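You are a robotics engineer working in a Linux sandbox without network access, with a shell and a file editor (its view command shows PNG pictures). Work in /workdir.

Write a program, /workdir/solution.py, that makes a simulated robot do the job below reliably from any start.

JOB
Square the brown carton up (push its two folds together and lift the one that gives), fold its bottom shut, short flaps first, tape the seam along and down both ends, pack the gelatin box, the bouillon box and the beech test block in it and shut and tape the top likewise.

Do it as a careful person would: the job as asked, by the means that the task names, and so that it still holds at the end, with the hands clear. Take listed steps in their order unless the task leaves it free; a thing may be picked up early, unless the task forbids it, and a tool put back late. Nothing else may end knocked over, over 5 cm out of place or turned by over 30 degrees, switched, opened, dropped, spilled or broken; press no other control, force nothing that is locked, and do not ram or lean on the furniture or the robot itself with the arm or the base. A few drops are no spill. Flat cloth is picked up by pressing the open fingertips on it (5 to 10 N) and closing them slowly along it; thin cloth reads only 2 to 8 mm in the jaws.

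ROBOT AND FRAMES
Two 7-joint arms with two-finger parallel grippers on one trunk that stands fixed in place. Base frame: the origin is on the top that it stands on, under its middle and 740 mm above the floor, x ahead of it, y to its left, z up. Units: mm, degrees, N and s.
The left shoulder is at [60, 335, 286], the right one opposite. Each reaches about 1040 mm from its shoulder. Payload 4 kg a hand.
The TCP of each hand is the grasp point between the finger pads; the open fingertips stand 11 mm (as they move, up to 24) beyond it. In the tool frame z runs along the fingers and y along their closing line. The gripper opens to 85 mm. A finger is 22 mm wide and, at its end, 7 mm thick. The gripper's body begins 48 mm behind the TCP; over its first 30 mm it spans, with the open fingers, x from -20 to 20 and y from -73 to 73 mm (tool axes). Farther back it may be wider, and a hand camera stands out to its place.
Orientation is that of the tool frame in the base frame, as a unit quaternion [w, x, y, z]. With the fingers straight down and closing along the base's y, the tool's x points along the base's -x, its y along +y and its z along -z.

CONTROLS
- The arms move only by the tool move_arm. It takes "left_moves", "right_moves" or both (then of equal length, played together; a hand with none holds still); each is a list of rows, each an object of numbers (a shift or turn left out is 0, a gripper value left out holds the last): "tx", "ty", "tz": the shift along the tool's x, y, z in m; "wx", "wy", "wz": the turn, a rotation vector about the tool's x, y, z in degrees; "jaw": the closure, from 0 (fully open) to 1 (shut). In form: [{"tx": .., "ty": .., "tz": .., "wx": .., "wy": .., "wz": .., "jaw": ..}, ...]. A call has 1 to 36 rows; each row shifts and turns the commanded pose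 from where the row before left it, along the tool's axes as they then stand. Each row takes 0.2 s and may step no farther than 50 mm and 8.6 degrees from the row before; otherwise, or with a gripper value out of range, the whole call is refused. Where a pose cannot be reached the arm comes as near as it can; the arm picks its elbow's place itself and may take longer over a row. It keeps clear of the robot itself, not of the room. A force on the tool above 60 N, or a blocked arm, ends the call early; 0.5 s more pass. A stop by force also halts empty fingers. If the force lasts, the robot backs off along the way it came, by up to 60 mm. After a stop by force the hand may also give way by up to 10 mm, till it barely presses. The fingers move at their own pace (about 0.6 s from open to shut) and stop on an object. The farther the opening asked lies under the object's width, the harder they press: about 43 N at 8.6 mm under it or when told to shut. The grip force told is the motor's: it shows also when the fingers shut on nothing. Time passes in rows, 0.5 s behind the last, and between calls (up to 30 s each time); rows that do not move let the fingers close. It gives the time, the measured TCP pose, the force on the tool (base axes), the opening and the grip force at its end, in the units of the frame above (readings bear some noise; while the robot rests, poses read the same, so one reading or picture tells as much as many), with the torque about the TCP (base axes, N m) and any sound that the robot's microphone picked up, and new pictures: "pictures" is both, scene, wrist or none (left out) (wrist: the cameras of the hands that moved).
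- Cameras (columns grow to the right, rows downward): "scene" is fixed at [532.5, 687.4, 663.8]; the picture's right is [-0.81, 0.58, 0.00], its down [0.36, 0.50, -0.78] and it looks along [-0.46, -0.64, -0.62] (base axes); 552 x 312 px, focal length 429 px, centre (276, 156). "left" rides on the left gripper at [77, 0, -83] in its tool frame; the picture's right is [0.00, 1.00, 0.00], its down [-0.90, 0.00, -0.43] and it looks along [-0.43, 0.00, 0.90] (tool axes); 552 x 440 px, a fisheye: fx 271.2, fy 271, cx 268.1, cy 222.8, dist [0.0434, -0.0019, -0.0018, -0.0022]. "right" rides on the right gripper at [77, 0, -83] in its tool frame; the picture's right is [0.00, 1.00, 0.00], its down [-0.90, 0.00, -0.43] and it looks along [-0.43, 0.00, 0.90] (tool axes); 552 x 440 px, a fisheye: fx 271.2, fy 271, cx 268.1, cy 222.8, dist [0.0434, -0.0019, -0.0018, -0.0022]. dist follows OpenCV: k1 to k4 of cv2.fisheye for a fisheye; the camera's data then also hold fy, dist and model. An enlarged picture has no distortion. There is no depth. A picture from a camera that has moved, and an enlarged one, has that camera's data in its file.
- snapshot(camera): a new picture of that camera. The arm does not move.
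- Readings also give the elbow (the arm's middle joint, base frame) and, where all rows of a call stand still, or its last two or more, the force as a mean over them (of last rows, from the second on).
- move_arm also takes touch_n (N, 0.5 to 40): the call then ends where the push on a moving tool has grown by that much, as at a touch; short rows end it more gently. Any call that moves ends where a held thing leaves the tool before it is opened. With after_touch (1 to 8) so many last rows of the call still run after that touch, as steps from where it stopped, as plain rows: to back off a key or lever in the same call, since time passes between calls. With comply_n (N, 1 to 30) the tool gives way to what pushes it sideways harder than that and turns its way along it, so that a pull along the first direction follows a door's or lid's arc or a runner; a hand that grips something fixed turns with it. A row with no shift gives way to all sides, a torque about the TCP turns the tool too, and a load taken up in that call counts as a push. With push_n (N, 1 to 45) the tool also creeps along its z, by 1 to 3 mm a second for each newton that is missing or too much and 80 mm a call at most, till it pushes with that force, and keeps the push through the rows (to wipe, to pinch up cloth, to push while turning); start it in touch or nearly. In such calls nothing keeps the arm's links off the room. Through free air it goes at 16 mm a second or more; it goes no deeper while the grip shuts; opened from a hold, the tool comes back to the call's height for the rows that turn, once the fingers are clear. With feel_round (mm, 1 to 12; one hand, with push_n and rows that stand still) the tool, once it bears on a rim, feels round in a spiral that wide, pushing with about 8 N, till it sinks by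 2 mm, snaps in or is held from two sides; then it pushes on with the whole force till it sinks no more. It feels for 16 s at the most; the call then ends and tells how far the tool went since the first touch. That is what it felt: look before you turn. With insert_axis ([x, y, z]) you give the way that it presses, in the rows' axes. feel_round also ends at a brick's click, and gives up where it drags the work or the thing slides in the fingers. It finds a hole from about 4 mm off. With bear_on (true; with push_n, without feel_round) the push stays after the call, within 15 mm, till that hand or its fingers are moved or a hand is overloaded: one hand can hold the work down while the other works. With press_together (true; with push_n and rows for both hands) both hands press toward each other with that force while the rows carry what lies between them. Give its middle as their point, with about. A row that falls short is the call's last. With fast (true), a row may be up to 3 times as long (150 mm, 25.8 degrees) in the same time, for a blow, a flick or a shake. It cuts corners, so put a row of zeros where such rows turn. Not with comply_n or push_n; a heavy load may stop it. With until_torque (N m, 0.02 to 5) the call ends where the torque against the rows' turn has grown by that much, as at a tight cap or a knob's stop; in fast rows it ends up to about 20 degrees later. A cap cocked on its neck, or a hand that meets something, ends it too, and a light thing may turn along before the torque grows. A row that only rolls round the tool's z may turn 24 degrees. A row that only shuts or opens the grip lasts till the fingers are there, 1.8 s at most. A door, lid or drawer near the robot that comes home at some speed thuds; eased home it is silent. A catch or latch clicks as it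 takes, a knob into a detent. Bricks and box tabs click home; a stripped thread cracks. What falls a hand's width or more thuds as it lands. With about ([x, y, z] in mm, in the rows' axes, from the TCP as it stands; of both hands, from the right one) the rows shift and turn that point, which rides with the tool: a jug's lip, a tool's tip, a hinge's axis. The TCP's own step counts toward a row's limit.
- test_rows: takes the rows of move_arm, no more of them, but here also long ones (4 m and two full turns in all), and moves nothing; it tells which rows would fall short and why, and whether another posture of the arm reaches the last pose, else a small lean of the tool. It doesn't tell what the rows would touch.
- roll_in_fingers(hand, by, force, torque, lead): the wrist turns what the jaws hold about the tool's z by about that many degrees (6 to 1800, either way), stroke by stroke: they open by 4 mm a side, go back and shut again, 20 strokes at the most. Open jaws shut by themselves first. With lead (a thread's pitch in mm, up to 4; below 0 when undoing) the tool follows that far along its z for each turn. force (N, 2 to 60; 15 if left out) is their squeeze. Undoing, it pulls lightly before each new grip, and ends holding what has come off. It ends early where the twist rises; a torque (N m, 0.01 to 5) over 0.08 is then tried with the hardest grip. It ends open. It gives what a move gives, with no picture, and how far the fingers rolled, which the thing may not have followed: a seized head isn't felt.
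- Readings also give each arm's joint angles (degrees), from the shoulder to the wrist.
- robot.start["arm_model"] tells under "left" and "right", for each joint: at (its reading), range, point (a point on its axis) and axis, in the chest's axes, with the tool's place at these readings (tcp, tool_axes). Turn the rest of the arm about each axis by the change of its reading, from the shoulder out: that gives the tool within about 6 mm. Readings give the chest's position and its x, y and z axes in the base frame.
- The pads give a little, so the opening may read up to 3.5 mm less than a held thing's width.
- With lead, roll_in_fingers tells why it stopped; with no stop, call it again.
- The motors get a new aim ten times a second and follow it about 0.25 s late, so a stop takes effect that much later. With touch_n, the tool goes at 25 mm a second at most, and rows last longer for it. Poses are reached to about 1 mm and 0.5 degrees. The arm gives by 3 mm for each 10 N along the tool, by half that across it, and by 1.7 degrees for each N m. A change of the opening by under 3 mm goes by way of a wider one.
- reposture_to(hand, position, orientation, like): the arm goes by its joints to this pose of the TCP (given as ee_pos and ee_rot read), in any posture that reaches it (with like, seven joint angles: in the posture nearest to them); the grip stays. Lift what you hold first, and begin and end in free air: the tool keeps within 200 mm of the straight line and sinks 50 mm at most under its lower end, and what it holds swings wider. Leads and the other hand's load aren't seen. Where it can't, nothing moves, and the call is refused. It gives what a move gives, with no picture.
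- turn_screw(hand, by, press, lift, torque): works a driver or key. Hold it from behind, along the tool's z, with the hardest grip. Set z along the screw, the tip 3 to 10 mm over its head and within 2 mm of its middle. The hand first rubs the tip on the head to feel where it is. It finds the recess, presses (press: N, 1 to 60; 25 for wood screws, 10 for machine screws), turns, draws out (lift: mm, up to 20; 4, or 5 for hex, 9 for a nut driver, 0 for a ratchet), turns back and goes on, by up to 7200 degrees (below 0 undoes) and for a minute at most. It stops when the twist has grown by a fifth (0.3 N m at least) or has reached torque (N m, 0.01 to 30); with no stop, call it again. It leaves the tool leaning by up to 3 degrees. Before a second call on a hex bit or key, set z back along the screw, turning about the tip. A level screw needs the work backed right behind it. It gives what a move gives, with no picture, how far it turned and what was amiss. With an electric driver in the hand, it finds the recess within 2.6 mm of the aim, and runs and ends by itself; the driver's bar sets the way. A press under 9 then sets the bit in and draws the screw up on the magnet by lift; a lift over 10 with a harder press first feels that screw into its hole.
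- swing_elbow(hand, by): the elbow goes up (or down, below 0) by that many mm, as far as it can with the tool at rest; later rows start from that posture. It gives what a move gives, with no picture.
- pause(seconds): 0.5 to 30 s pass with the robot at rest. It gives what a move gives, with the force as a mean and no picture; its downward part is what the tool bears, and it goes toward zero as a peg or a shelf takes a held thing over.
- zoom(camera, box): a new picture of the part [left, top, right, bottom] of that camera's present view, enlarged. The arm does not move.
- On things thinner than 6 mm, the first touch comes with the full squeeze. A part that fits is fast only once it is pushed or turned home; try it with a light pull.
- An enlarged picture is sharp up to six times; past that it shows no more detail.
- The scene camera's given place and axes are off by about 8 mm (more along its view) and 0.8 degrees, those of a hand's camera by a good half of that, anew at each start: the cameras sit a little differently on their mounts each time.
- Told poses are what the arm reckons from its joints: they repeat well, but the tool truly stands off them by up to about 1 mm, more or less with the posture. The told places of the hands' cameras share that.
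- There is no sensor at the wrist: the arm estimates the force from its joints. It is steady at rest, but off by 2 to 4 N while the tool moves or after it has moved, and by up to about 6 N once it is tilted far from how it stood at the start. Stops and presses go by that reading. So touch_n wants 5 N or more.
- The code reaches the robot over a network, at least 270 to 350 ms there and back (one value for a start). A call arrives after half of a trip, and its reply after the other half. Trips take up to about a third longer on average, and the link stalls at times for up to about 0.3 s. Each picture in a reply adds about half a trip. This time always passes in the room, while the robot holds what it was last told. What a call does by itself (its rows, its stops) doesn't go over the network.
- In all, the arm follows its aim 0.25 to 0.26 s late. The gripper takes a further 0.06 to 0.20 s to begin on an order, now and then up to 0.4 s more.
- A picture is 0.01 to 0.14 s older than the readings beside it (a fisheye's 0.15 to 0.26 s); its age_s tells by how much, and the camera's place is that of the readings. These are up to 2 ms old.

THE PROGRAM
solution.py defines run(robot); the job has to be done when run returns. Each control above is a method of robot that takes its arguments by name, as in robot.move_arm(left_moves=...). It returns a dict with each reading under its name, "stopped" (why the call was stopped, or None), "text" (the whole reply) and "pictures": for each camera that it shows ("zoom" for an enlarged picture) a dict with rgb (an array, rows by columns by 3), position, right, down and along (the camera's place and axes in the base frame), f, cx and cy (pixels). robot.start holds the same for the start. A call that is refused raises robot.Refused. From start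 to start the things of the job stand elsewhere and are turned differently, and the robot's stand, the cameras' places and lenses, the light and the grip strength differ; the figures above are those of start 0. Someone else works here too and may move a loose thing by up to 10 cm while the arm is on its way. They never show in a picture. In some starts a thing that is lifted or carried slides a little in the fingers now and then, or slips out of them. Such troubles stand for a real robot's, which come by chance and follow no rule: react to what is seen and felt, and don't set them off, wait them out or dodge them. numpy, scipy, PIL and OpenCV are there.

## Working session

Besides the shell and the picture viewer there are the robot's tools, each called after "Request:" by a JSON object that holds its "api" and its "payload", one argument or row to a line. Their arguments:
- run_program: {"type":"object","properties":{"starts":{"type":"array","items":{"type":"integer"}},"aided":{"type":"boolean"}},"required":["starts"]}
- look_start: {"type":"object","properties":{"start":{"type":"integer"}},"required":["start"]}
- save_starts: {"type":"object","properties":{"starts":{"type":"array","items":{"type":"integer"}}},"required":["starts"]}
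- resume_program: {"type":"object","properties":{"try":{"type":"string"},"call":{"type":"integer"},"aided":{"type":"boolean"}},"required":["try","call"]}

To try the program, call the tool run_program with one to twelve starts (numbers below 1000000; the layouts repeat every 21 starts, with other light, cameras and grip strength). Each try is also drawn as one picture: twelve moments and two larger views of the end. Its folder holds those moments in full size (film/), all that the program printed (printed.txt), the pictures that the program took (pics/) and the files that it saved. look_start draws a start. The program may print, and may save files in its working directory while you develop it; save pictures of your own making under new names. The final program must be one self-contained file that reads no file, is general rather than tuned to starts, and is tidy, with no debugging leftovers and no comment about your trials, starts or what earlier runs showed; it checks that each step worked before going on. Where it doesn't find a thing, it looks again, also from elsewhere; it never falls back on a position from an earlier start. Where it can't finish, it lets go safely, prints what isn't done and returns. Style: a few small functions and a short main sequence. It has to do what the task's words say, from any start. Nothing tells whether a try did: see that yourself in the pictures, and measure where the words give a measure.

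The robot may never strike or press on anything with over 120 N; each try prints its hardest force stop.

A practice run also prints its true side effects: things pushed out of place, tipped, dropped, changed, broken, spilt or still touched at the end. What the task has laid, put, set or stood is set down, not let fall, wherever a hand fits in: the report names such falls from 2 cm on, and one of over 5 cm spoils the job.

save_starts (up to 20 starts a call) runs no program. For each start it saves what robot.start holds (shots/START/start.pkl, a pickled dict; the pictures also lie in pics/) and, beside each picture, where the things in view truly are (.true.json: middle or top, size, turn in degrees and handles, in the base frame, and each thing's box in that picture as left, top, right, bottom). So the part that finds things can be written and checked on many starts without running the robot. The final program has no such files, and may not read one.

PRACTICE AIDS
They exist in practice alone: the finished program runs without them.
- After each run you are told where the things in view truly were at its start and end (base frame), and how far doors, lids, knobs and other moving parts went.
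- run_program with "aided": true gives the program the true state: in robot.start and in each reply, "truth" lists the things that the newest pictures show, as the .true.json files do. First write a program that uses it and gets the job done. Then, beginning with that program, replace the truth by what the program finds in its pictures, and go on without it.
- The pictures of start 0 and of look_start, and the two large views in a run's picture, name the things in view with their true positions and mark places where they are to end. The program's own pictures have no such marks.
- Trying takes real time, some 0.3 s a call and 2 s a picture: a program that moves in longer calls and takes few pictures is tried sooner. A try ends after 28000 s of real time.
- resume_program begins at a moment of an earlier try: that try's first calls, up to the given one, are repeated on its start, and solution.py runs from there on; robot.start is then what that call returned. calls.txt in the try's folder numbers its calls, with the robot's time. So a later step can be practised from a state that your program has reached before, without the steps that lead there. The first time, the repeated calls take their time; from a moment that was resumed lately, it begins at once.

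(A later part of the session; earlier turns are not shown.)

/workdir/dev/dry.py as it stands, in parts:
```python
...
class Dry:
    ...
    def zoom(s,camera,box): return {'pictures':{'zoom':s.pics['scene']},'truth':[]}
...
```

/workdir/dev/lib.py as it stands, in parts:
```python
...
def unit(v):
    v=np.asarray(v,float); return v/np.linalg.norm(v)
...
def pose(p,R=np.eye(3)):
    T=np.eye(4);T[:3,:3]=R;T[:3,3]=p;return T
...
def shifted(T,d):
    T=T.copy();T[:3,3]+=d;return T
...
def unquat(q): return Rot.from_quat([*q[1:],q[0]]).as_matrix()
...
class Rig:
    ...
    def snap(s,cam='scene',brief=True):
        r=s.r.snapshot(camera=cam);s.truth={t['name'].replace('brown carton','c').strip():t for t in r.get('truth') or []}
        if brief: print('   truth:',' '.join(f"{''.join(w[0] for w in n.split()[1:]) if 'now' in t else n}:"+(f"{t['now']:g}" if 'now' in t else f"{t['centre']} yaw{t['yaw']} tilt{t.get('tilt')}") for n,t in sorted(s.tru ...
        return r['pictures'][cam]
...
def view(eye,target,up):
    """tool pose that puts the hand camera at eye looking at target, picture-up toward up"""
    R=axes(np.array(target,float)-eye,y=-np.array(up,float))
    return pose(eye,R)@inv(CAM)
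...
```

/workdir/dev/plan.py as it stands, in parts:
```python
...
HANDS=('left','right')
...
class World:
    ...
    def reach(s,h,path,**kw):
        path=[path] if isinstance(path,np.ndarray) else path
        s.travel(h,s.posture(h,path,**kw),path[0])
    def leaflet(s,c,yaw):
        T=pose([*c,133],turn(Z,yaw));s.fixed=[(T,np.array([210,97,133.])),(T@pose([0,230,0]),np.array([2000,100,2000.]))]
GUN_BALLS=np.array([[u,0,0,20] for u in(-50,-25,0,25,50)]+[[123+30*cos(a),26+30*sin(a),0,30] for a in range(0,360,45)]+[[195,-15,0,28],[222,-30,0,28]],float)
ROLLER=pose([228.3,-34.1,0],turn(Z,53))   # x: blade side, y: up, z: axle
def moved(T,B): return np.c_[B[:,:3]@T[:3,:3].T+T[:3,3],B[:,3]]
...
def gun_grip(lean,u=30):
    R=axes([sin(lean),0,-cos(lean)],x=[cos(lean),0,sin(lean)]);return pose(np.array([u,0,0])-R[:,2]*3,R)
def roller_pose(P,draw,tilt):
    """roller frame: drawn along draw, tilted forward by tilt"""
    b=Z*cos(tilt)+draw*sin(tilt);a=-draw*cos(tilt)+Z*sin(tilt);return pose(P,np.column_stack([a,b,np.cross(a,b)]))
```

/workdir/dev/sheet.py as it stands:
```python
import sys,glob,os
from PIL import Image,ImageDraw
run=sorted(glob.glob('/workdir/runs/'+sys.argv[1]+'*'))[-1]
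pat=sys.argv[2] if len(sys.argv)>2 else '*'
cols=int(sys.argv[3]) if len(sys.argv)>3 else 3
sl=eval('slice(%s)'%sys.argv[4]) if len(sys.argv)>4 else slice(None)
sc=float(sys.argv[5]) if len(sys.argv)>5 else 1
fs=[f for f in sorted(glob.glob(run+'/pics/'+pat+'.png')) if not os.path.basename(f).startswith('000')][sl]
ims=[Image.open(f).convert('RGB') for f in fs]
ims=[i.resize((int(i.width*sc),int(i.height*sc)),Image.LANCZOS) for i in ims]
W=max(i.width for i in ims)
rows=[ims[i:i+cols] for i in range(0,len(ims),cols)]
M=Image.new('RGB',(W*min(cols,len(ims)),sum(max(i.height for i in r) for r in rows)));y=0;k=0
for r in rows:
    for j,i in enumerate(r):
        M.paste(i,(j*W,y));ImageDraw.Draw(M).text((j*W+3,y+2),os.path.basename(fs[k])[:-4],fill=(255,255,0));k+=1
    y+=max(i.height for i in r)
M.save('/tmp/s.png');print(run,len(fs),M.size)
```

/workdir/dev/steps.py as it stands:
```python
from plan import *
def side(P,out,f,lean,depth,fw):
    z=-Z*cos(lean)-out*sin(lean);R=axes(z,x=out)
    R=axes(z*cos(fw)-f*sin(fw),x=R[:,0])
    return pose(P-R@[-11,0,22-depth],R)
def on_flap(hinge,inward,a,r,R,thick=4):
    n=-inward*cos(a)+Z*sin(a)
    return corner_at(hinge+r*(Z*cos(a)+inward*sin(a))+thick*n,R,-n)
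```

```bash
cd /workdir && head -24 runs/031*/printed.txt; cat runs/031*/calls.txt | tail -33; python3 dev/sheet.py 031 '*right' 3 'None' 0.9
```

```text
go t=350 l p=[126.  -70.  326.7] err=[-2.4 -0.1 -0.7],1.2 F=[-4.7  0.4 -2.2] w=22.1 q=[  32   -6  -20  128  -62   44 -107]
go t=352 l p=[130.5 -70.1 327.2] err=[-4.9 -0.2 -0.2],2.2 F=[-8.9 -0.6 -1.5] w=22.1 q=[  31   -5  -20  127  -62   46 -106]
   truth: c:[228.0, -149.0, 127.0] yaw0.0 tilt90 bbf:90.3 fbf:90.3 rbf:90.2 btf:1.4 ltf:0 rtf:-0 bw:92.6 lw:87.4 rw:87.4
[-0.18, 0.77, -0.11] [96.0, -72.0, 274.0] [ 94.9 -71.9 274.    1. ]
go t=354 l p=[131.5 -69.6 335. ] err=[-3.9  0.3 -2.4],1.7 F=[-6.4 -0.4 -4.3] w=22.1 q=[  31   -6  -20  126  -60   47 -109]
go t=356 l p=[132.6 -69.6 355.4] err=[-2.8  0.3 -2. ],1.7 F=[-4.4  0.9 -4.3] w=22.1 q=[  30   -8  -20  123  -57   50 -114] heard: rip
go t=358 l p=[132.6 -69.1 378. ] err=[-2.8  0.8 -2.4],1.7 F=[-4.5  1.4 -3.6] w=22.1 q=[  30   -9  -19  120  -55   53 -118] heard: rip
   truth: c:[228.0, -149.0, 127.0] yaw0.0 tilt90 bbf:90.3 fbf:90.3 lbf:90.4 rbf:90.2 btf:1.6 ltf:0 rtf:-0 bw:92.6 lw:87.4 rw:87.4
go t=362 l p=[169.3 -69.7 394.7] err=[0.9 0.2 1.3],0.5 F=[-2.6  0.   5.5] w=22.1 q=[  28   -7  -17  115  -52   57 -117] heard: rip, rip
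   truth: c:[227.0, -149.0, 126.0] yaw0.0 tilt90 bbf:90.3 fbf:90.3 lbf:90.4 rbf:90.2 btf:1.6 ltf:0 rtf:-0 bw:92.6 lw:87.4 rw:87.4
[0.07, 0.26, 0.0] [136.0, -72.0, 340.0] [135.2 -72.  340.5   1. ]
go t=367 l p=[258.2 -69.8 394.4] err=[-0.2  0.1  1. ],0.6 F=[-3.   1.4  6.1] w=22.1 q=[  23    3  -12  106  -50   62 -111] heard: rip, rip, rip
   truth: c:[228.0, -149.0, 126.0] yaw0.0 tilt90 bbf:90.3 fbf:90.3 lbf:90.4 rbf:90.2 btf:1.6 ltf:0 rtf:-0 bw:92.6 lw:87.4 rw:87.4
[-0.11, 0.26, 0.12] [225.0, -72.0, 340.0] [224.  -72.  340.3   1. ]
go t=369 r p=[305.7 -72.3 200.7] err=[ -6.9  -0.3 -23. ],0.1 F=[4.3 2.1 2.5] w=63.9 q=[  1  46 -53  89   8  84 -54] stopped in row 5 (right hand): the held thing left the tool; the commanded pose is now the measured one
   truth: c:[227.0, -149.0, 127.0] yaw0.0 tilt90 bbf:90.3 fbf:90.3 lbf:90.4 rbf:90.2 btf:1.6 ltf:0 rtf:-0 bw:92.6 lw:87.4 rw:87.4
[-0.15, -0.14, 0.1] [225.0, -72.0, 340.0] [224.8 -71.6 340.3   1. ]
go t=373 r p=[ 234.1 -135.2  217.1] err=[-0.6 -0.8  0.6],0.1 F=[ 1.6 -1.  -2.2] w=16.7 q=[-40  26 -56 127 -25  57 -54]
go t=375 r p=[ 235.1 -134.7  203. ] err=[ 0.4 -0.3  5.5],0.7 F=[ 3.1  0.5 15.3] w=16.7 q=[-38  29 -54 128 -24  54 -53]
   truth: c:[227.0, -148.0, 126.0] yaw0.0 tilt90 bbf:90.3 fbf:90.3 lbf:90.4 rbf:90.2 ftf:0.5 ltf:0 rtf:-0 bw:92.6 lw:87.4 rw:87.4
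[-0.03, -0.19, 0.1] [225.0, -72.0, 341.0] [224.1 -72.  340.5   1. ]
go t=387 l p=[482.9 -69.4 327.2] err=[-1.1  0.5 -1.6],0.4 F=[-1.6  0.9 -0.1] w=22.1 q=[  13   53   -8   55  -56  101 -131] heard: rip
   truth: c:[227.0, -148.0, 126.0] yaw0.0 tilt90 bbf:90.3 fbf:90.3 lbf:90.4 rbf:90.2 ftf:0.6 ltf:0 rtf:-0 bw:92.6 lw:87.4 rw:87.4
[-0.06, 0.22, 0.05] [422.0, -72.0, 309.0] [421.3 -71.6 309.6   1. ]
149 348.7 s move_arm
150 350.3 s move_arm
151 351.7 s move_arm
152 352.1 s snapshot
153 353.9 s move_arm
154 355.8 s move_arm
155 357.8 s move_arm
156 358.1 s snapshot
157 362.1 s move_arm
158 362.4 s snapshot
159 367.1 s move_arm
160 367.4 s snapshot
161 369.2 s move_arm
162 369.6 s snapshot
163 372.8 s move_arm
164 375.0 s move_arm
165 375.3 s snapshot
166 383.6 s move_arm
167 386.8 s move_arm
168 387.1 s snapshot
169 391.6 s move_arm
170 391.9 s snapshot
171 395.3 s move_arm
172 395.6 s snapshot
173 396.1 s snapshot
174 398.1 s move_arm
175 399.9 s move_arm
176 401.8 s move_arm
177 402.1 s snapshot
178 402.7 s snapshot
179 405.7 s move_arm
180 406.0 s snapshot
181 406.5 s snapshot
/workdir/runs/031_start0 10 (1488, 1584)
```

View /tmp/s.png

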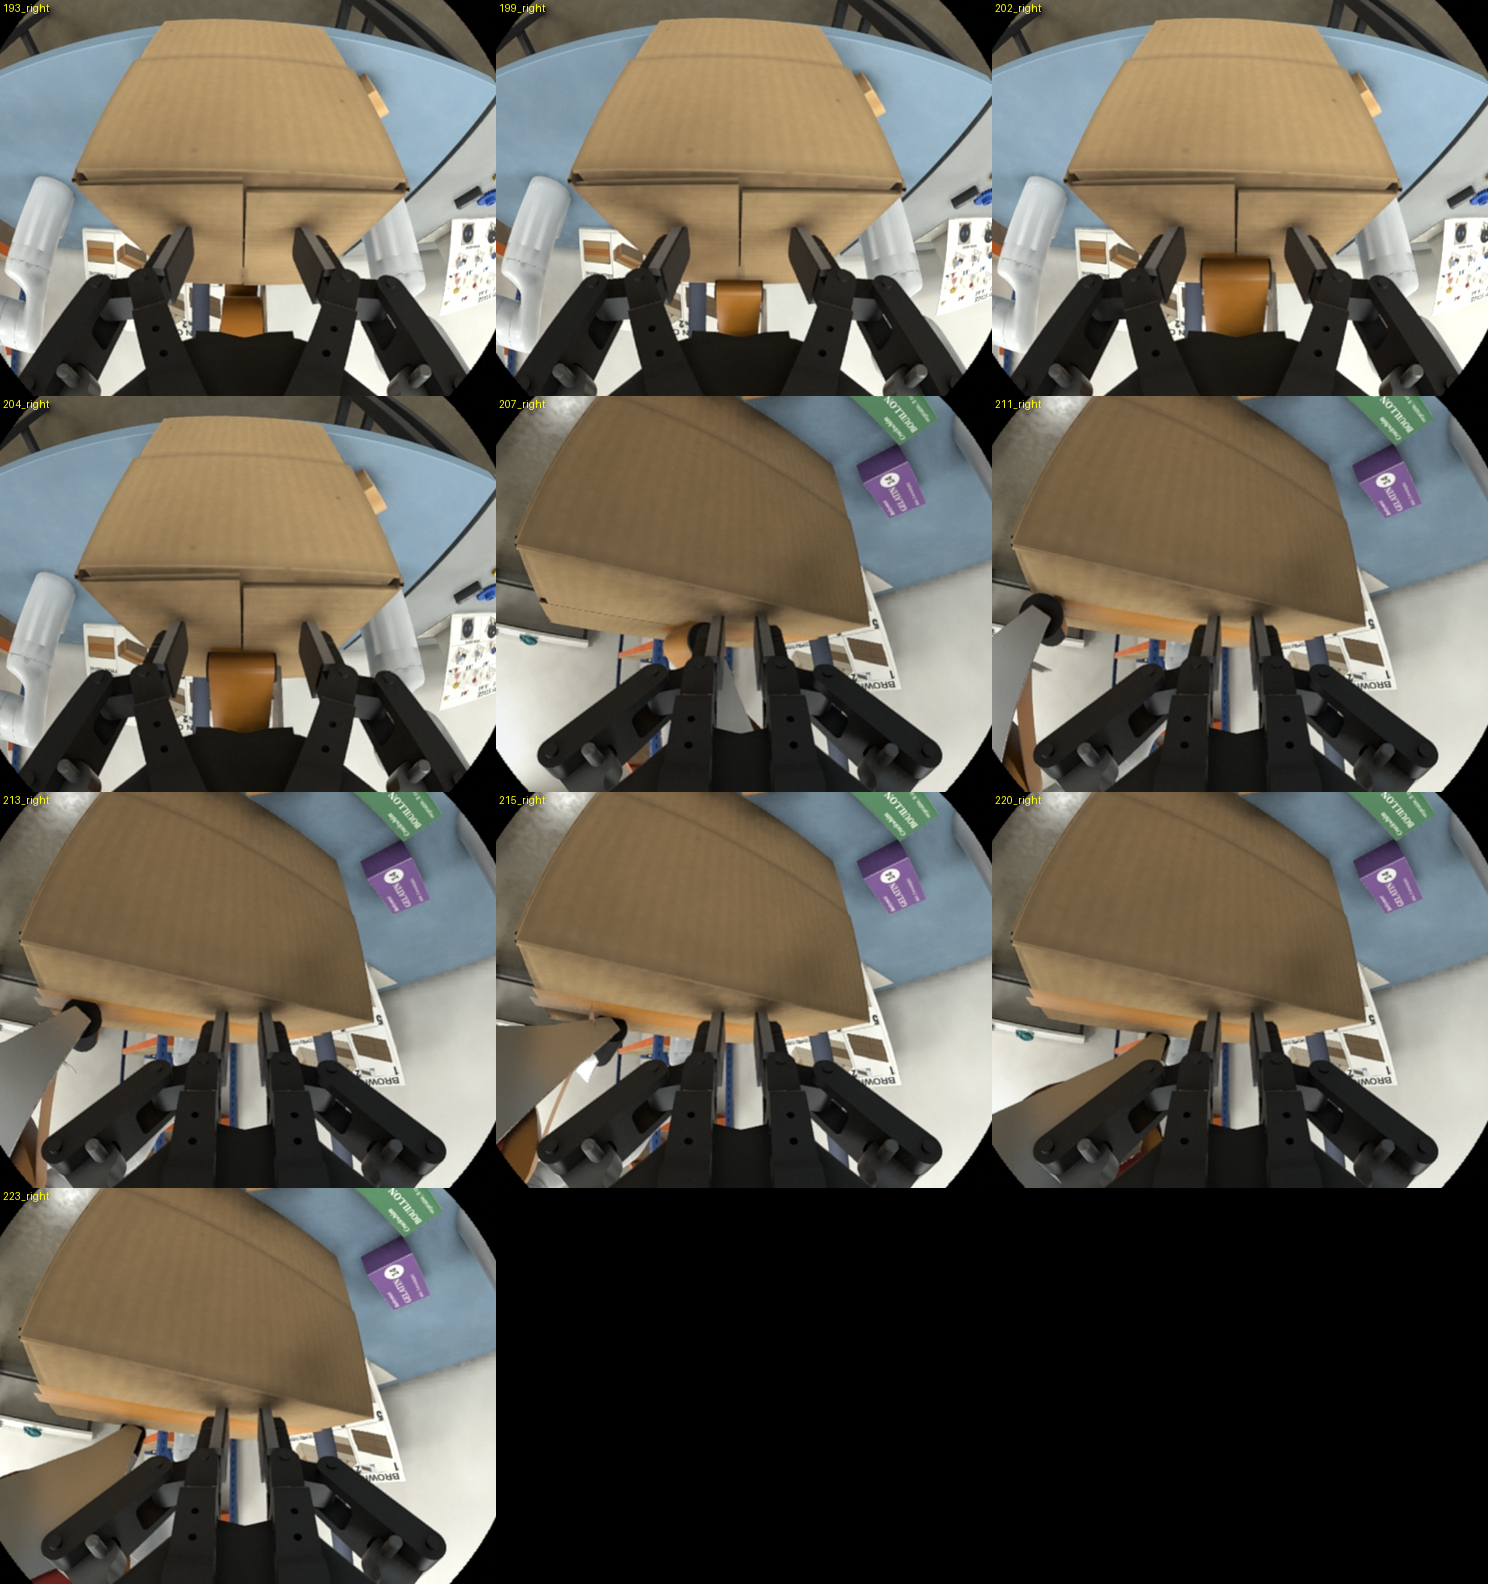

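```bash
cd /workdir && cat > /tmp/fitk.py <<'EOF'
import sys,glob
sys.path.insert(0,'/workdir/dev')
from steps import *
from scipy.optimize import nnls
d=pickle.load(open('/workdir/shots/0/start.pkl','rb'))
kin={h:Kin(d['arm_model'][h],np.array(d['chest position'])) for h in HANDS}
A=[];b=[];seen=set();rec=[]
for f in sorted(glob.glob('runs/*/aims.pkl')):
    for r,aim in pickle.load(open(f,'rb')):
        if r.get('stopped'): continue
        for h in HANDS:
            key=(h,tuple(r[h+'_ee_pos']))
            if key in seen: continue
            seen.add(key)
            T=pose(r[h+'_ee_pos'],unquat(r[h+'_ee_rot']));F=np.r_[r[h+'_ft_force'],np.array(r[h+'_ft_torque'])*1000]
            e=np.r_[T[:3,3]-aim[h][:3,3],Rot.from_matrix(T[:3,:3]@aim[h][:3,:3].T).as_rotvec()]
            if np.linalg.norm(F[:3])<7 or np.linalg.norm(e[:3])>25: continue
            Fk,P,Ax=kin[h].fk(r[h+'_joint angles']);J=np.vstack([np.cross(Ax,Fk[:3,3]-P).T,Ax.T])
            tau=J.T@F;Wt=np.array([1,1,1,200,200,200])
            A.append(J*tau*Wt[:,None]);b.append(e*Wt);rec.append((f[5:8],h,r['clock'],F))
A2=np.vstack(A);b2=np.concatenate(b)
c,_=nnls(A2,b2);print(len(A),'K Nm/rad',1/c/1000, 'rms',np.std(b2),np.std(b2-A2@c))
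for a,bb,r in list(zip(A,b,rec))[-22:]: print(r[:3],r[3][:3],r[3][3:]/1000,bb,a@c)
EOF
python3 /tmp/fitk.py
```

```text
70 K Nm/rad [709.3 782.3 800.5 960.5 325.1 272.5  33.1] rms 3.824308824603218 1.879626395618878
('030', 'right', 353.7) [ 2.5  0.4 10.7] [-0.1  0.3  0. ] [-0.1  0.9  4.5  0.1 -0.7  0.4] [-0.4  0.8  2.3  0.4  0.1 -0.2]
('030', 'right', 356.0) [ 1.7  0.5 10.7] [-0.1  0.2  0. ] [-0.2  0.9  4.5  0.1 -0.7  0.4] [-0.7  0.9  2.4  0.4  0.2 -0.2]
('031', 'right', 350.3) [ 2.3  0.8 11.6] [-0.1  0.2  0.1] [-0.3  0.9  4.7  0.1 -0.3  0.4] [-0.6  1.   2.6  0.7  0.1  0.1]
('031', 'left', 351.7) [-8.9 -0.6 -1.5] [-0.2  0.8 -0.1] [-4.9 -0.2 -0.2 -0.3  7.1 -2.5] [-8.2  0.7 -0.9  1.2  4.1 -1.8]
('031', 'right', 351.7) [ 3.9 -0.3 12. ] [0.  0.1 0.1] [ 0.6  0.7  4.7  0.7 -1.2  1. ] [ 0.4  0.6  2.4  0.7 -0.4  0.1]
('031', 'left', 353.9) [-6.4 -0.4 -4.3] [ 0.   0.7 -0.2] [-3.9  0.3 -2.4  0.5  5.5 -1.9] [-6.5  1.2 -2.   1.6  3.5 -1.3]
('031', 'right', 353.9) [ 6.3 -0.7 11.8] [ 0.1  0.1 -0.1] [ 1.9  0.9  4.9  1.  -1.6  0.5] [ 1.7  0.4  2.1  0.4 -0.9 -0.9]
('031', 'right', 355.8) [ 4.7 -0.8 11.8] [ 0.2  0.2 -0.1] [ 0.9  0.8  4.7  0.6 -1.2  0.6] [ 0.9  0.5  2.3  0.4 -0.5 -0.7]
('031', 'right', 357.8) [ 5.3 -0.9 12. ] [ 0.2  0.2 -0.1] [ 1.   0.8  4.7  0.6 -1.2  0.6] [ 1.2  0.5  2.3  0.5 -0.6 -0.6]
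('031', 'right', 362.1) [ 3.6 -0.3 11.2] [ 0.2  0.3 -0.1] [ 0.   0.9  4.6  0.6 -0.7  0.6] [ 0.3  0.8  2.3  0.6 -0.1 -0.4]
('031', 'right', 375.0) [ 3.1  0.5 15.3] [0.5 0.3 0.3] [ 0.4 -0.3  5.5  2.   1.1  0.6] [-0.2  2.   2.5  1.9  0.1  0.8]
('031', 'right', 386.8) [ 2.4  1.2 13.9] [0.5 0.3 0.3] [ 0.5 -0.5  5.5  2.   1.1  0.6] [-0.5  2.   2.4  1.8  0.3  0.8]
('031', 'left', 391.6) [ 1.5 -1.2 15.4] [-0.6  2.9  0.2] [-2.8  0.7  8.1 -4.6 17.6  1.9] [-2.8 -2.3 11.   1.9  8.9  2.3]
('031', 'right', 391.6) [ 2.1  0.9 14.2] [0.5 0.2 0.2] [ 0.5 -0.4  5.4  2.   1.1  0.6] [-0.6  2.   2.4  1.7  0.4  0.6]
('031', 'left', 395.3) [ 0.4 -1.3 13.3] [0.  3.  0.3] [-2.8  0.3  6.4 -0.8 19.4  2.2] [-3.  -2.1  9.1  4.6 11.4  3.2]
('031', 'right', 395.3) [ 1.9  2.1 14.4] [0.5 0.2 0.2] [ 0.4 -0.1  5.4  2.   1.1  0.6] [-0.6  2.3  2.6  1.8  0.5  0.6]
('031', 'left', 398.1) [ 1.  -1.6 11.8] [0.2 3.  0.2] [-2.2 -0.   5.9  1.2 17.1  1.6] [-3.2 -2.3  7.2  4.5 11.6  5.1]
('031', 'left', 399.9) [ 1.7 -2.4 14.4] [0.5 2.8 0.1] [-1.6 -0.6  6.4  2.1 16.9  2.1] [-3.  -3.1  7.7  3.  10.9  6.5]
('031', 'left', 401.8) [ 2.1 -3.7 17.7] [0.8 2.8 0.2] [-0.7 -0.1  7.8  2.9 16.4  3.1] [-2.6 -4.   8.4  1.6 11.   8.4]
('031', 'right', 401.8) [ 2.1  2.7 15.3] [0.5 0.2 0.1] [0.4 0.5 5.4 2.2 1.  0.1] [-0.5  2.5  2.8  1.9  0.6  0.4]
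('031', 'left', 405.7) [-5.7  0.6 14.9] [0.7 2.8 0.4] [-6.1 -0.1  4.8  3.9 18.9  1. ] [-7.5 -3.3  7.2  2.7 12.9  6.4]
('031', 'right', 405.7) [ 2.3  1.1 15.5] [0.4 0.3 0.2] [0.5 0.1 5.4 1.9 1.2 0.3] [-0.5  2.1  2.6  1.7  0.7  0.3]
```

```bash
cd /workdir && cat > solution.py <<'EOF'
import sys,os
sys.path.insert(0,'/workdir/dev')
from steps import *
def run(robot):
    g=Rig(robot,'031');t0=time.time();W=World(g);W.leaflet([-250,160],90)
    W.fixed.append((pose([0,1260,0]),np.array([2000,500,2000.])))
    C=np.array([230,-71.5,0.]);Ht=179.5;d=X
    W.loose['c']=(pose(C+90*Z),np.array([115,80,90.]))
    H=gun_grip(45);W.load['left']=moved(inv(H),GUN_BALLS)
    def t(s,z,tilt,F=0*Z):
        P=C+s*d+(Ht+z)*Z;T=roller_pose(P,d,tilt)@inv(ROLLER)@H;u=unit(P-T[:3,3])
        return shifted(T,1.65*F-1.2*u*(u@F))
    def look():
        g.snap('right');R=g.at('left')@inv(H)@ROLLER
        print(g.last['left_ft_torque'],(g.truth.get('red tape gun') or {}).get('centre'),(g.at('left')@inv(H)@[89.2,18.4,0,1]),'roller',R[:3,3]-C-Ht*Z,np.degrees(np.arcsin(R[:3,1]@d)).round(1))
    g.go(left=[t(20,12.5,-22,-8*Z),t(110,12.5,15,-8*Z)],step=8,deg=3);look()
    g.go(left=[t(114+13.5*sin(a),13.5*cos(a),15) for a in (0,30,60,90)]+[t(127.5,-6,15)],step=4);look()
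    g.go(left=t(126.5,-8,15,-8*d),step=4);look()
    g.go(left=t(126.5,-40,15,-8*d),step=4)
    g.go(left=t(126.5,-72,15,-8*d),step=4);look();g.snap('scene')
    for a in(10,5,0,-5,-10):
        g.go(left=t(max(126.5,114+13.8*cos(a)-24*sin(a)),-72,a,-8*d),deg=2);look()
        if 'snap' in g.last['text'] or g.last['left_grip_width']>23.5: break
    g.snap('scene')
    g.go(left=t(140,-72,a),step=4);look();g.snap('scene')
    g.go(left=t(170,-72,a),step=4);look();g.snap('scene');g.snap('left')
    print(time.time()-t0)
EOF
python3 dev/dry.py 031:165 | grep -c SHORT
```

```text
0
```

Request:
{"api": "resume_program", "payload": {
  "try": "031_start0",
  "call": 165,
  "aided": true
}}

```text
start 0: the program ran to its end; ended at 411 s after 28 calls; force stops 0; side effects: loan carton front bottom is still touched; loan tape gun is still touched; picture: runs/032_start0/film.png
truly, at the start (base frame, mm): brown carton middle [142.0, 80.0, 2.0], turned 90.0 degrees; gelatin box middle [57.0, -193.0, 15.0], turned -5.0 degrees; brown carton inside top [187.0, 80.0, 79.0], turned 90.0 degrees; bouillon box middle [163.0, -244.0, 16.0], turned 6.0 degrees; beech test block middle [262.0, -197.0, 18.0], turned 138.0 degrees; brown carton front bottom flap middle [231.0, 80.0, 2.0], turned to 0.0 degrees (shut 90.0, open 0.0); brown carton back bottom flap middle [231.0, 230.0, 11.0], turned to 0.0 degrees (shut 90.0, open 0.0); brown carton left bottom flap middle [227.0, 45.0, 8.0], turned to 0.0 degrees (shut 90.0, open 0.0); brown carton right bottom flap middle [227.0, 265.0, 4.0], turned to -0.0 degrees (shut 90.0, open 0.0)
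truly, at the end (base frame, mm): brown carton middle [223.0, -148.0, 126.0], turned 3.0 degrees; gelatin box middle [57.0, -193.0, 15.0], turned -5.0 degrees; brown carton inside top [220.0, -71.0, 171.0], turned 3.0 degrees; bouillon box middle [163.0, -244.0, 16.0], turned 6.0 degrees; beech test block middle [262.0, -197.0, 18.0], turned 138.0 degrees; brown carton front bottom flap middle [221.0, -110.0, 177.0], turned to 90.3 degrees (shut 90.0, open 0.0); red tape gun middle [417.0, -71.0, 254.0], turned 179.0 degrees; brown carton right bottom flap middle [296.0, -66.0, 173.0], turned to 90.2 degrees (shut 90.0, open 0.0); brown carton back bottom flap middle [224.0, -33.0, 177.0], turned to 90.2 degrees (shut 90.0, open 0.0); brown carton right wall middle [334.0, -66.0, 126.0], turned to 87.6 degrees (shut 90.0, open 0.0); brown carton left wall middle [111.0, -76.0, 127.0], turned to 87.6 degrees (shut 90.0, open 0.0); brown carton back wall middle [222.0, 6.0, 127.0], turned to 92.4 degrees (shut 90.0, open 0.0); brown carton front top flap middle [223.0, -148.0, 38.0], turned to 0.5 degrees (shut 90.0, open 0.0); brown carton right top flap middle [334.0, -66.0, 41.0], turned to -0.0 degrees (shut 90.0, open 0.0); brown carton back top flap middle [222.0, 5.0, 38.0], turned to 0.7 degrees (shut 90.0, open 0.0)
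truly, parts that move: brown carton front bottom flap turns from 90 (shut) to 0 (open) degrees: 0 at the start, 0 to 90.3 on the way, 90.3 at the end; brown carton back bottom flap turns from 90 (shut) to 0 (open) degrees: 0 at the start, 0 to 90.3 on the way, 90.2 at the end; brown carton left bottom flap turns from 90 (shut) to 0 (open) degrees: 0 at the start, 0 to 90.4 on the way, 90.4 at the end; brown carton right bottom flap turns from 90 (shut) to 0 (open) degrees: -0 at the start, -0 to 90.2 on the way, 90.2 at the end; brown carton right wall turns from 90 (shut) to 0 (open) degrees: 87.4 at the start, 87.4 to 87.6 on the way, 87.6 at the end; brown carton back wall turns from 90 (shut) to 0 (open) degrees: 92.6 at the start, 92.4 to 92.6 on the way, 92.4 at the end; brown carton right top flap turns from 90 (shut) to 0 (open) degrees: -0 at the start, -0 to -0 on the way, -0 at the end; brown carton back top flap turns from 90 (shut) to 0 (open) degrees: 1.3 at the start, 0.7 to 1.8 on the way, 0.7 at the end
8.0, 126.0] yaw2.0 tilt90 bbf:90.2 fbf:90.3 lbf:90.4 rbf:90.2 ftf:0.5 ltf:0 rtf:-0 bw:92.5 lw:87.5 rw:87.5
[-0.07, -0.68, -0.25] [407.0, -69.0, 250.0] [406.2 -69.7 251.1   1. ] roller [124.8   1.9 -67.9] 3.9
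go t=400 l p=[447.6 -67.4 295.6] err=[7.6 1.9 3.6],1.6 F=[10.4  0.3  1.4] w=22.1 q=[  15   39   -7   78  -51   80 -109]
   truth: c:[224.0, -148.0, 126.0] yaw2.0 tilt90 bbf:90.2 fbf:90.3 lbf:90.4 rbf:90.2 ftf:0.5 ltf:0 rtf:-0 bw:92.5 lw:87.5 rw:87.5
[-0.02, -1.03, -0.07] [398.0, -69.0, 255.0] [397.1 -69.8 256.3   1. ] roller [129.2   1.7 -67. ] -1.6
go t=401 l p=[434.6 -66.3 304.5] err=[9.3 3.  5.6],1.8 F=[12.3  0.5  6.4] w=22.1 q=[  16   34   -7   83  -51   76 -106]
   truth: c:[223.0, -148.0, 126.0] yaw3.0 tilt90 bbf:90.2 fbf:90.3 lbf:90.4 rbf:90.2 ftf:0.5 ltf:0 rtf:-0 bw:92.5 lw:87.5 rw:87.5
[0.09, -1.0, -0.06] [389.0, -68.0, 260.0] [387.7 -69.3 260.9   1. ] roller [132.6   1.3 -65.1] -6.6
go t=403 l p=[421.6 -66.4 313.4] err=[11.6  2.9  9.1],2.5 F=[16.4  0.9 10.6] w=22.1 q=[  17   29   -7   88  -51   71 -103]
   truth: c:[223.0, -148.0, 126.0] yaw3.0 tilt90 bbf:90.2 fbf:90.3 lbf:90.4 rbf:90.2 ftf:0.5 ltf:0 rtf:-0 bw:92.5 lw:87.5 rw:87.5
[-0.07, -1.01, -0.11] [381.0, -69.0, 264.0] [379.2 -69.7 265.5   1. ] roller [138.6   0.5 -62.3] -12.2
   truth: c:[223.0, -148.0, 126.0] yaw3.0 tilt90 bbf:90.2 fbf:90.3 lbf:90.4 rbf:90.2 ftf:0.5 ltf:0 rtf:-0 bw:92.5 lw:87.5 rw:87.5
go t=406 l p=[432.2 -69.2 303. ] err=[1.6 0.2 1.4],0.5 F=[3.1 0.3 1.2] w=22.1 q=[  16   32   -7   85  -50   73 -104]
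   truth: c:[223.0, -148.0, 126.0] yaw3.0 tilt90 bbf:90.3 fbf:90.3 lbf:90.4 rbf:90.2 ftf:0.5 ltf:0 rtf:-0 bw:92.4 lw:87.6 rw:87.6
[-0.03, -0.32, 0.12] [389.0, -71.0, 256.0] [387.9 -71.9 256.8   1. ] roller [141.4  -1.1 -70.5] -9.9
   truth: c:[223.0, -148.0, 126.0] yaw3.0 tilt90 bbf:90.3 fbf:90.3 lbf:90.4 rbf:90.2 ftf:0.5 ltf:0 rtf:-0 bw:92.4 lw:87.6 rw:87.6
go t=410 l p=[460.6 -68.7 300.4] err=[-0.   0.7 -1.2],0.6 F=[-1.1 -0.1 -3.8] w=22.1 q=[  16   36   -6   79  -49   76 -106]
   truth: c:[223.0, -148.0, 126.0] yaw3.0 tilt90 bbf:90.2 fbf:90.3 lbf:90.4 rbf:90.2 ftf:0.5 ltf:0 rtf:-0 bw:92.4 lw:87.6 rw:87.6
[-0.07, -0.23, 0.05] [417.0, -71.0, 254.0] [415.9 -71.  254.6   1. ] roller [168.    0.4 -72.5] -9.4
   truth: c:[223.0, -148.0, 126.0] yaw3.0 tilt90 bbf:90.2 fbf:90.3 lbf:90.4 rbf:90.2 ftf:0.5 ltf:0 rtf:-0 bw:92.4 lw:87.6 rw:87.6
   truth: c:[223.0, -148.0, 126.0] yaw3.0 tilt90 bbf:90.2 fbf:90.3 rbf:90.2 btf:0.7 ftf:0.5 rtf:-0 bw:92.4 lw:87.6 rw:87.6
110.13657665252686
```

```bash
cd /workdir && grep -v truth runs/032*/printed.txt | head -14; tail -29 runs/032*/calls.txt | grep move; python3 dev/sheet.py 032 '*[et]' 3 '-12,None' 0.9
```

```text
go t=382 l p=[480.6 -68.3 334.9] err=[-1.1  1.   0.6],1.7 F=[-2.5  1.1  4. ] w=22.4 q=[  13   51   -8   57  -55   99 -129] heard: rip, rip, rip, rip
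[-0.28, 0.79, 0.23] [421.0, -71.0, 313.0] [420.3 -70.4 313.5   1. ] roller [109.2   0.6   9.3] 16.7
go t=386 l p=[494.3 -68.9 322.8] err=[-0.1  0.5 -1. ],0.4 F=[ 1.7  2.2 -4.4] w=22.1 q=[  14   52   -7   54  -54   99 -128]
[-0.28, -0.43, 0.23] [436.0, -71.0, 298.0] [434.8 -71.1 299.1   1. ] roller [128.5   0.2  -8. ] 14.6
go t=388 l p=[487.6 -67.9 325.8] err=[ 3.   1.4 -0.7],1.8 F=[ 5.4  1.6 -5.5] w=22.1 q=[  14   50   -7   57  -53   97 -126] heard: rip
[-0.35, -1.26, 0.11] [430.0, -70.0, 299.0] [428.7 -70.3 300.8   1. ] roller [125.3   0.7  -8. ] 13.3
go t=391 l p=[487.8 -68.3 294. ] err=[ 3.2  1.  -0.5],1.7 F=[ 5.5 -0.1 -1.7] w=22.1 q=[  14   52   -7   60  -53   95 -123] heard: rip, rip
go t=393 l p=[488.2 -68.3 262.7] err=[3.6 1.  0.2],1.4 F=[ 5.9  1.8 -2.9] w=22.1 q=[  14   54   -7   62  -53   93 -120]
[-0.28, -1.09, 0.03] [430.0, -70.0, 236.0] [429.1 -70.7 238.    1. ] roller [125.    0.2 -70.4] 13.6
go t=396 l p=[473.8 -68.4 273.1] err=[ 3.6  0.9 -0.7],1.5 F=[ 4.8 -0.8 -4.6] w=22.1 q=[  14   49   -7   68  -52   88 -116]
[-0.27, -1.23, 0.02] [418.0, -70.0, 242.0] [417.1 -70.8 243.3   1. ] roller [124.6   0.2 -71.1] 8.6
go t=398 l p=[460.3 -67.6 285.4] err=[5.5 1.7 1.8],1.1 F=[ 8.8  0.3 -0.2] w=22.1 q=[  15   44   -7   72  -51   85 -113]
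[-0.07, -0.68, -0.25] [407.0, -69.0, 250.0] [406.2 -69.7 251.1   1. ] roller [124.8   1.9 -67.9] 3.9
go t=400 l p=[447.6 -67.4 295.6] err=[7.6 1.9 3.6],1.6 F=[10.4  0.3  1.4] w=22.1 q=[  15   39   -7   78  -51   80 -109]
166 382.4 s move_arm
168 385.9 s move_arm
170 387.8 s move_arm
172 390.7 s move_arm
173 393.2 s move_arm
176 395.6 s move_arm
178 397.5 s move_arm
180 399.5 s move_arm
182 401.4 s move_arm
184 403.4 s move_arm
187 406.4 s move_arm
190 409.8 s move_arm
/workdir/runs/032_start0 12 (1488, 1584)
```

View /tmp/s.png

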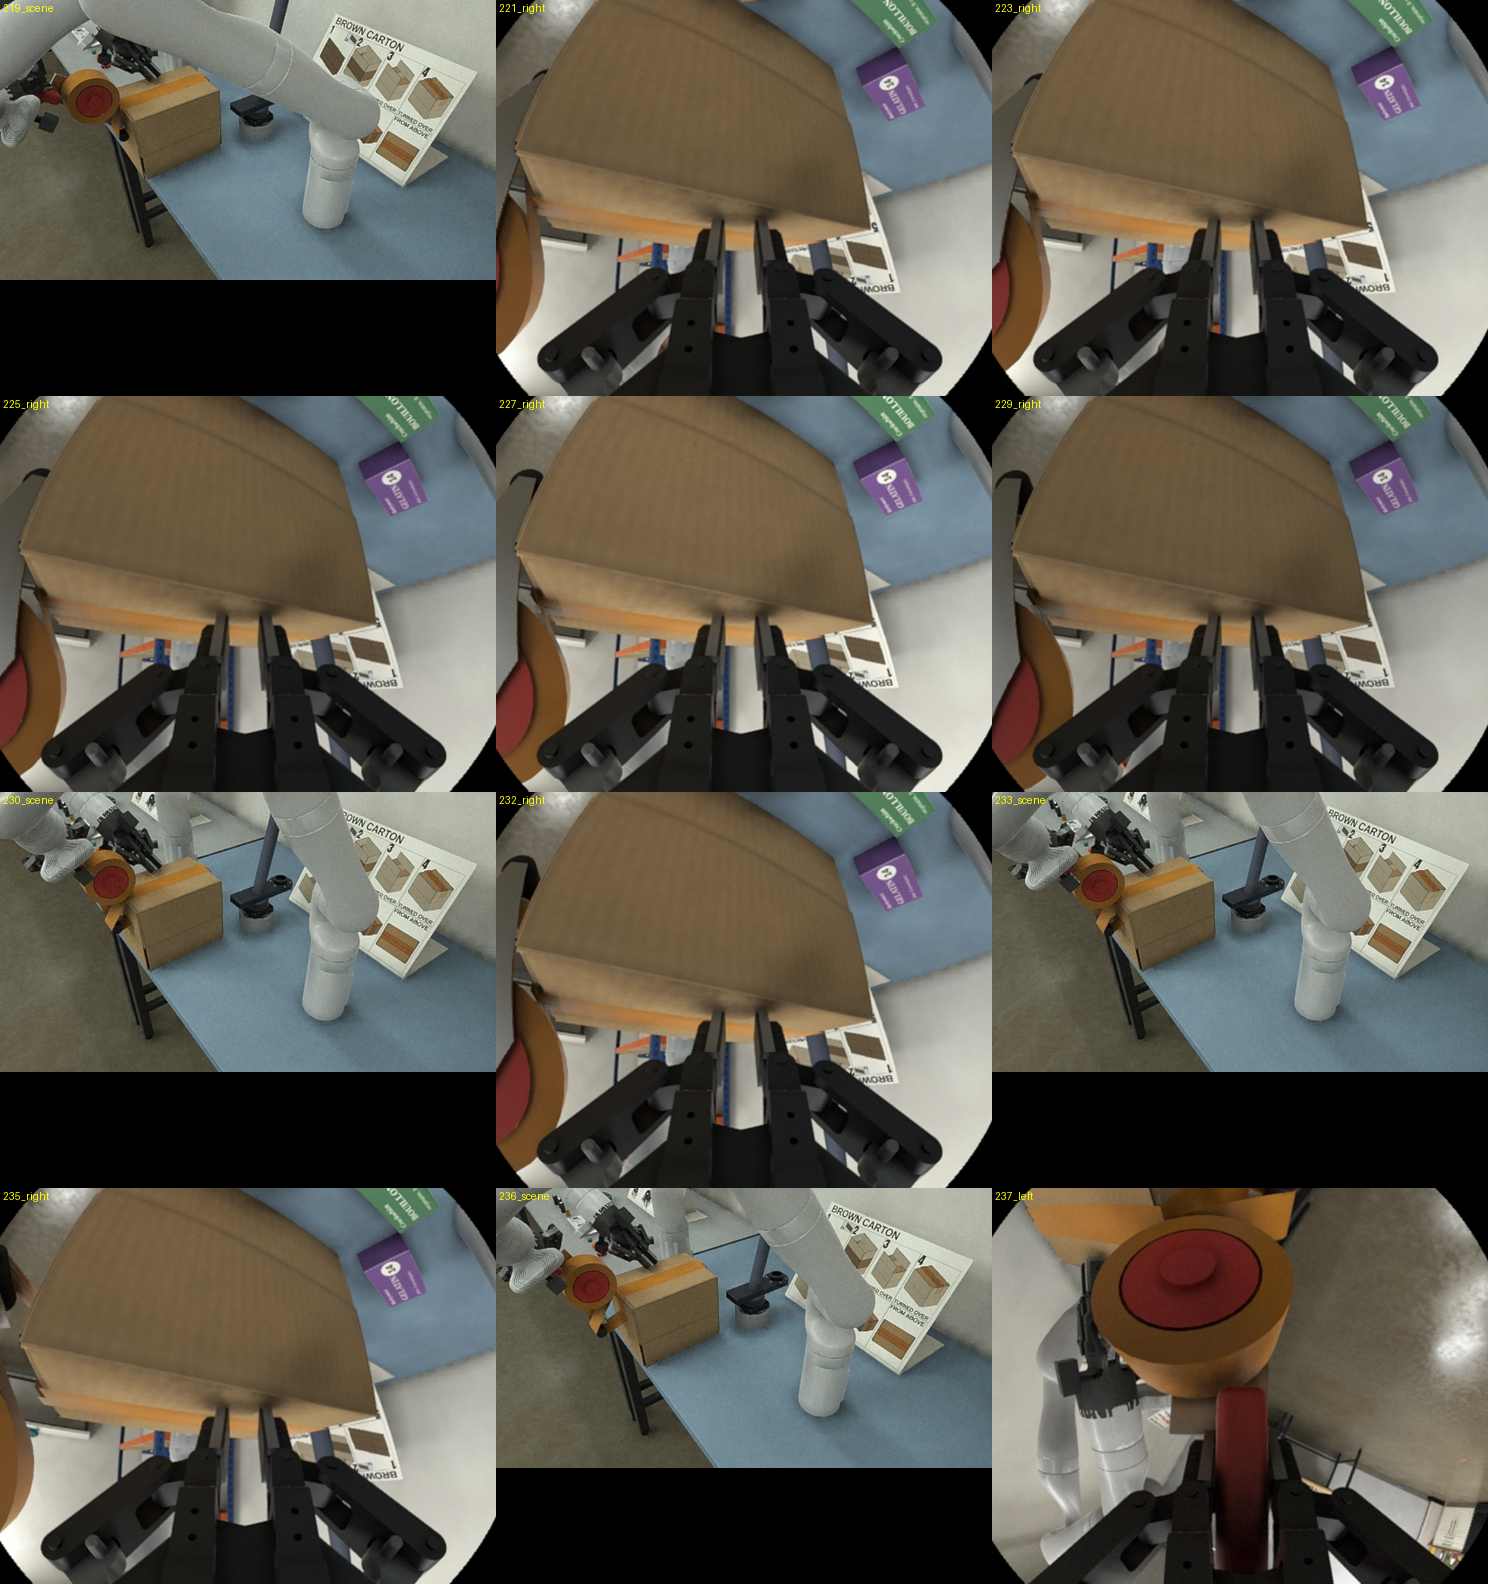

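```bash
cd /workdir && cat > solution.py <<'EOF'
import sys,os
sys.path.insert(0,'/workdir/dev')
from steps import *
def run(robot):
    g=Rig(robot,'032');t0=time.time();W=World(g);W.leaflet([-250,160],90)
    W.fixed.append((pose([0,1260,0]),np.array([2000,500,2000.])))
    C=np.array([222,-70,0.]);Ht=179.5;d=X
    W.loose['c']=(pose(C+90*Z),np.array([115,80,90.]))
    H=gun_grip(45);W.load['left']=moved(inv(H),GUN_BALLS)
    def t(s,z,tilt,F=0*Z):
        P=C+s*d+(Ht+z)*Z;T=roller_pose(P,d,tilt)@inv(ROLLER)@H;u=unit(P-T[:3,3])
        return shifted(T,1.65*F-1.2*u*(u@F))
    P=C+140*X+135*Z
    def look():
        p=g.snap('right',False);g.zoom('right',p,P,130)
    T=shifted(g.aim['right'],40*Z)
    g.go(right=T,step=5);g.go(right=T,jaw=0)
    W.reach('right',view(P+[70,-210,50],P+[0,0,40],-Z));look()
    for s,z,a in((170,-72,-20),(180,-80,-30),(190,-95,-32),(200,-110,-32)):
        g.go(left=t(s,z,a),deg=3,step=8,touch_n=12);look()
        if 'snap' in g.last['text'] or g.last['stopped']: break
    g.go(left=shifted(g.aim['left'],30*X),step=8,touch_n=12);look()
    print(time.time()-t0)
EOF
python3 dev/dry.py 032:193
```

```text
go t=412 r p=[ 231.2 -134.4  242.8] err=[-3.5 -0.1  5.3],1.1 F=[-4.1  1.  15.9] w=17.3 q=[-42  23 -57 125 -26  63 -54] 
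go t=413 r p=[ 231.2 -134.4  242.8] err=[-3.5 -0.1  5.3],1.1 F=[-4.1  1.  15.9] w=85.0 q=[-42  23 -57 125 -26  63 -54] 
posture right (array([-43.9,  48.4, -47. , 106.5, -26.5,  64.4, -53.4]), 39, 53)
travel 2 hops 8s t=421 r p=[ 397.4 -176.1  213.9] err=[0. 0. 0.],0.0 F=[-4.1  1.  15.9] w=85.0 q=[-44  48 -47 106 -26  64 -53] 
go t=423 l p=[418.1 -67.4 308.4] err=[ 0.1  0.5 -0.7],0.6 F=[-1.1 -0.1 -3.8] w=22.1 q=[ 18  26  -7  92 -50  65 -98] 
go t=425 l p=[392.6 -67.5 302.1] err=[ 0.   0.4 -0.5],0.6 F=[-1.1 -0.1 -3.8] w=22.1 q=[ 20  19  -9 103 -52  53 -90] 
go t=426 l p=[395.3 -67.5 286.6] err=[-0.2  0.4 -0.5],0.6 F=[-1.1 -0.1 -3.8] w=22.1 q=[ 19  20  -9 105 -54  50 -86] 
go t=427 l p=[405.2 -67.5 271.5] err=[-0.3  0.4 -0.6],0.6 F=[-1.1 -0.1 -3.8] w=22.1 q=[ 19  22  -9 105 -55  49 -84] 
go t=429 l p=[435.2 -67.3 271.2] err=[-0.3  0.6 -0.9],0.6 F=[-1.1 -0.1 -3.8] w=22.1 q=[ 18  25  -8 100 -53  51 -85] 
0.2193586826324463
```

```bash
cd /workdir && sed -i 's/((170,-72,-20),(180,-80,-30),(190,-95,-32),(200,-110,-32))/((150,-60,-10),(138,-60,-12),(134,-60,-20),(134,-54,-28))/' solution.py && sed -i 's/        g.go(left=t(s,z,a),deg=3,step=8,touch_n=12);look()/        r=g.go(left=t(s,z,a),deg=3,step=8,touch_n=12);look()/' solution.py && python3 dev/dry.py 032:193 | tail -6
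```

```text
go t=423 l p=[432.7 -67.3 312.7] err=[ 0.1  0.5 -0.9],0.6 F=[-1.1 -0.1 -3.8] w=22.1 q=[  16   32   -7   84  -50   75 -105] 
go t=424 l p=[413.9 -67.4 314.9] err=[ 0.1  0.5 -0.7],0.6 F=[-1.1 -0.1 -3.8] w=22.1 q=[  17   29   -7   88  -50   72 -104] 
go t=426 l p=[382.2 -67.6 320.8] err=[ 0.2  0.3 -0.4],0.6 F=[-1.1 -0.1 -3.8] w=22.1 q=[ 19  21  -8  97 -51  63 -99] 
go t=428 l p=[353.9 -67.7 328.7] err=[ 0.3  0.2 -0.1],0.6 F=[-1.1 -0.1 -3.8] w=22.1 q=[ 21  14  -9 105 -51  55 -95] 
go t=429 l p=[383.9 -67.6 328.4] err=[ 0.3  0.3 -0.4],0.6 F=[-1.1 -0.1 -3.8] w=22.1 q=[ 20  17  -8 100 -50  57 -95] 
0.22345352172851562
```

Request:
{"api": "resume_program", "payload": {
  "try": "032_start0",
  "call": 193,
  "aided": true
}}

```text
start 0: the program ran to its end; ended at 435 s after 21 calls; force stops 0; side effects: loan tape gun is still touched; picture: runs/033_start0/film.png
truly, at the start (base frame, mm): brown carton middle [142.0, 80.0, 2.0], turned 90.0 degrees; gelatin box middle [57.0, -193.0, 15.0], turned -5.0 degrees; brown carton inside top [187.0, 80.0, 79.0], turned 90.0 degrees; bouillon box middle [163.0, -244.0, 16.0], turned 6.0 degrees; beech test block middle [262.0, -197.0, 18.0], turned 138.0 degrees; brown carton front bottom flap middle [231.0, 80.0, 2.0], turned to 0.0 degrees (shut 90.0, open 0.0); brown carton back bottom flap middle [231.0, 230.0, 11.0], turned to 0.0 degrees (shut 90.0, open 0.0); brown carton left bottom flap middle [227.0, 45.0, 8.0], turned to 0.0 degrees (shut 90.0, open 0.0); brown carton right bottom flap middle [227.0, 265.0, 4.0], turned to -0.0 degrees (shut 90.0, open 0.0)
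truly, at the end (base frame, mm): brown carton middle [188.0, -148.0, 127.0], turned 3.0 degrees; gelatin box middle [57.0, -193.0, 15.0], turned -5.0 degrees; brown carton inside top [184.0, -71.0, 171.0], turned 3.0 degrees; bouillon box middle [163.0, -244.0, 16.0], turned 6.0 degrees; beech test block middle [262.0, -197.0, 18.0], turned 138.0 degrees; red tape gun middle [357.0, -69.0, 270.0], turned 175.0 degrees; brown carton right wall middle [299.0, -65.0, 127.0], turned to 87.6 degrees (shut 90.0, open 0.0); brown carton right bottom flap middle [260.0, -66.0, 173.0], turned to 90.0 degrees (shut 90.0, open 0.0); brown carton front bottom flap middle [186.0, -110.0, 177.0], turned to 90.3 degrees (shut 90.0, open 0.0); brown carton right top flap middle [299.0, -65.0, 42.0], turned to -0.0 degrees (shut 90.0, open 0.0); brown carton back bottom flap middle [188.0, -33.0, 177.0], turned to 90.2 degrees (shut 90.0, open 0.0); brown carton front top flap middle [188.0, -148.0, 38.0], turned to 0.6 degrees (shut 90.0, open 0.0); brown carton back wall middle [186.0, 6.0, 127.0], turned to 92.4 degrees (shut 90.0, open 0.0); brown carton back top flap middle [186.0, 5.0, 38.0], turned to 0.7 degrees (shut 90.0, open 0.0); brown carton left wall middle [75.0, -78.0, 127.0], turned to 87.6 degrees (shut 90.0, open 0.0)
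truly, parts that move: brown carton front bottom flap turns from 90 (shut) to 0 (open) degrees: 0 at the start, 0 to 90.3 on the way, 90.3 at the end; brown carton back bottom flap turns from 90 (shut) to 0 (open) degrees: 0 at the start, 0 to 90.3 on the way, 90.2 at the end; brown carton left bottom flap turns from 90 (shut) to 0 (open) degrees: 0 at the start, 0 to 90.4 on the way, 90.4 at the end; brown carton right bottom flap turns from 90 (shut) to 0 (open) degrees: -0 at the start, -0 to 90.2 on the way, 90 at the end; brown carton right wall turns from 90 (shut) to 0 (open) degrees: 87.4 at the start, 87.4 to 87.6 on the way, 87.6 at the end; brown carton left wall turns from 90 (shut) to 0 (open) degrees: 87.4 at the start, 87.4 to 87.6 on the way, 87.6 at the end; brown carton back wall turns from 90 (shut) to 0 (open) degrees: 92.6 at the start, 92.4 to 92.6 on the way, 92.4 at the end; brown carton front top flap turns from 90 (shut) to 0 (open) degrees: 0.5 at the start, 0.5 to 0.6 on the way, 0.6 at the end
go t=414 r p=[ 234.6 -134.9  237.1] err=[-0.1 -0.5 -0.4],0.2 F=[ 3.2  2.7 -2.3] w=16.7 q=[-41  23 -56 125 -26  61 -54]
go t=415 r p=[ 234.7 -135.   237.1] err=[ 0.  -0.6 -0.4],0.2 F=[ 3.3  2.8 -2. ] w=85.3 q=[-41  23 -56 125 -26  61 -54]
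posture right (array([-43.6,  48.2, -46.5, 106.5, -26.8,  64.6, -53.1]), 39, 53)
travel 2 hops 4s t=420 r p=[ 397.9 -175.9  213.7] err=[ 0.5  0.2 -0.2],0.2 F=[ 2.3  2.3 -0.9] w=85.3 q=[-44  48 -47 106 -27  65 -53]
go t=422 l p=[433.  -67.7 312.8] err=[ 0.4  0.2 -0.8],0.6 F=[ 0.3  0.3 -3.7] w=22.1 q=[  16   32   -7   84  -50   75 -105]
go t=425 l p=[413.9 -67.8 314.9] err=[ 0.1  0.1 -0.7],0.6 F=[-1.1  1.  -2.5] w=22.1 q=[  17   29   -7   88  -50   72 -104]
go t=428 l p=[382.4 -68.1 320.5] err=[ 0.4 -0.2 -0.6],0.5 F=[ 1.4  0.7 -2.2] w=22.1 q=[ 19  21  -8  97 -51  63 -99]
go t=431 l p=[353.6 -67.4 328.7] err=[-0.1  0.5 -0.1],0.2 F=[ 1.   0.7 -1.6] w=22.1 q=[ 21  14  -9 105 -51  55 -95]
go t=434 l p=[384.2 -67.1 327.6] err=[ 0.5  0.8 -1.2],0.3 F=[ 0.1  0.3 -3.6] w=22.1 q=[ 20  17  -8 100 -50  58 -95]
113.91672396659851
```

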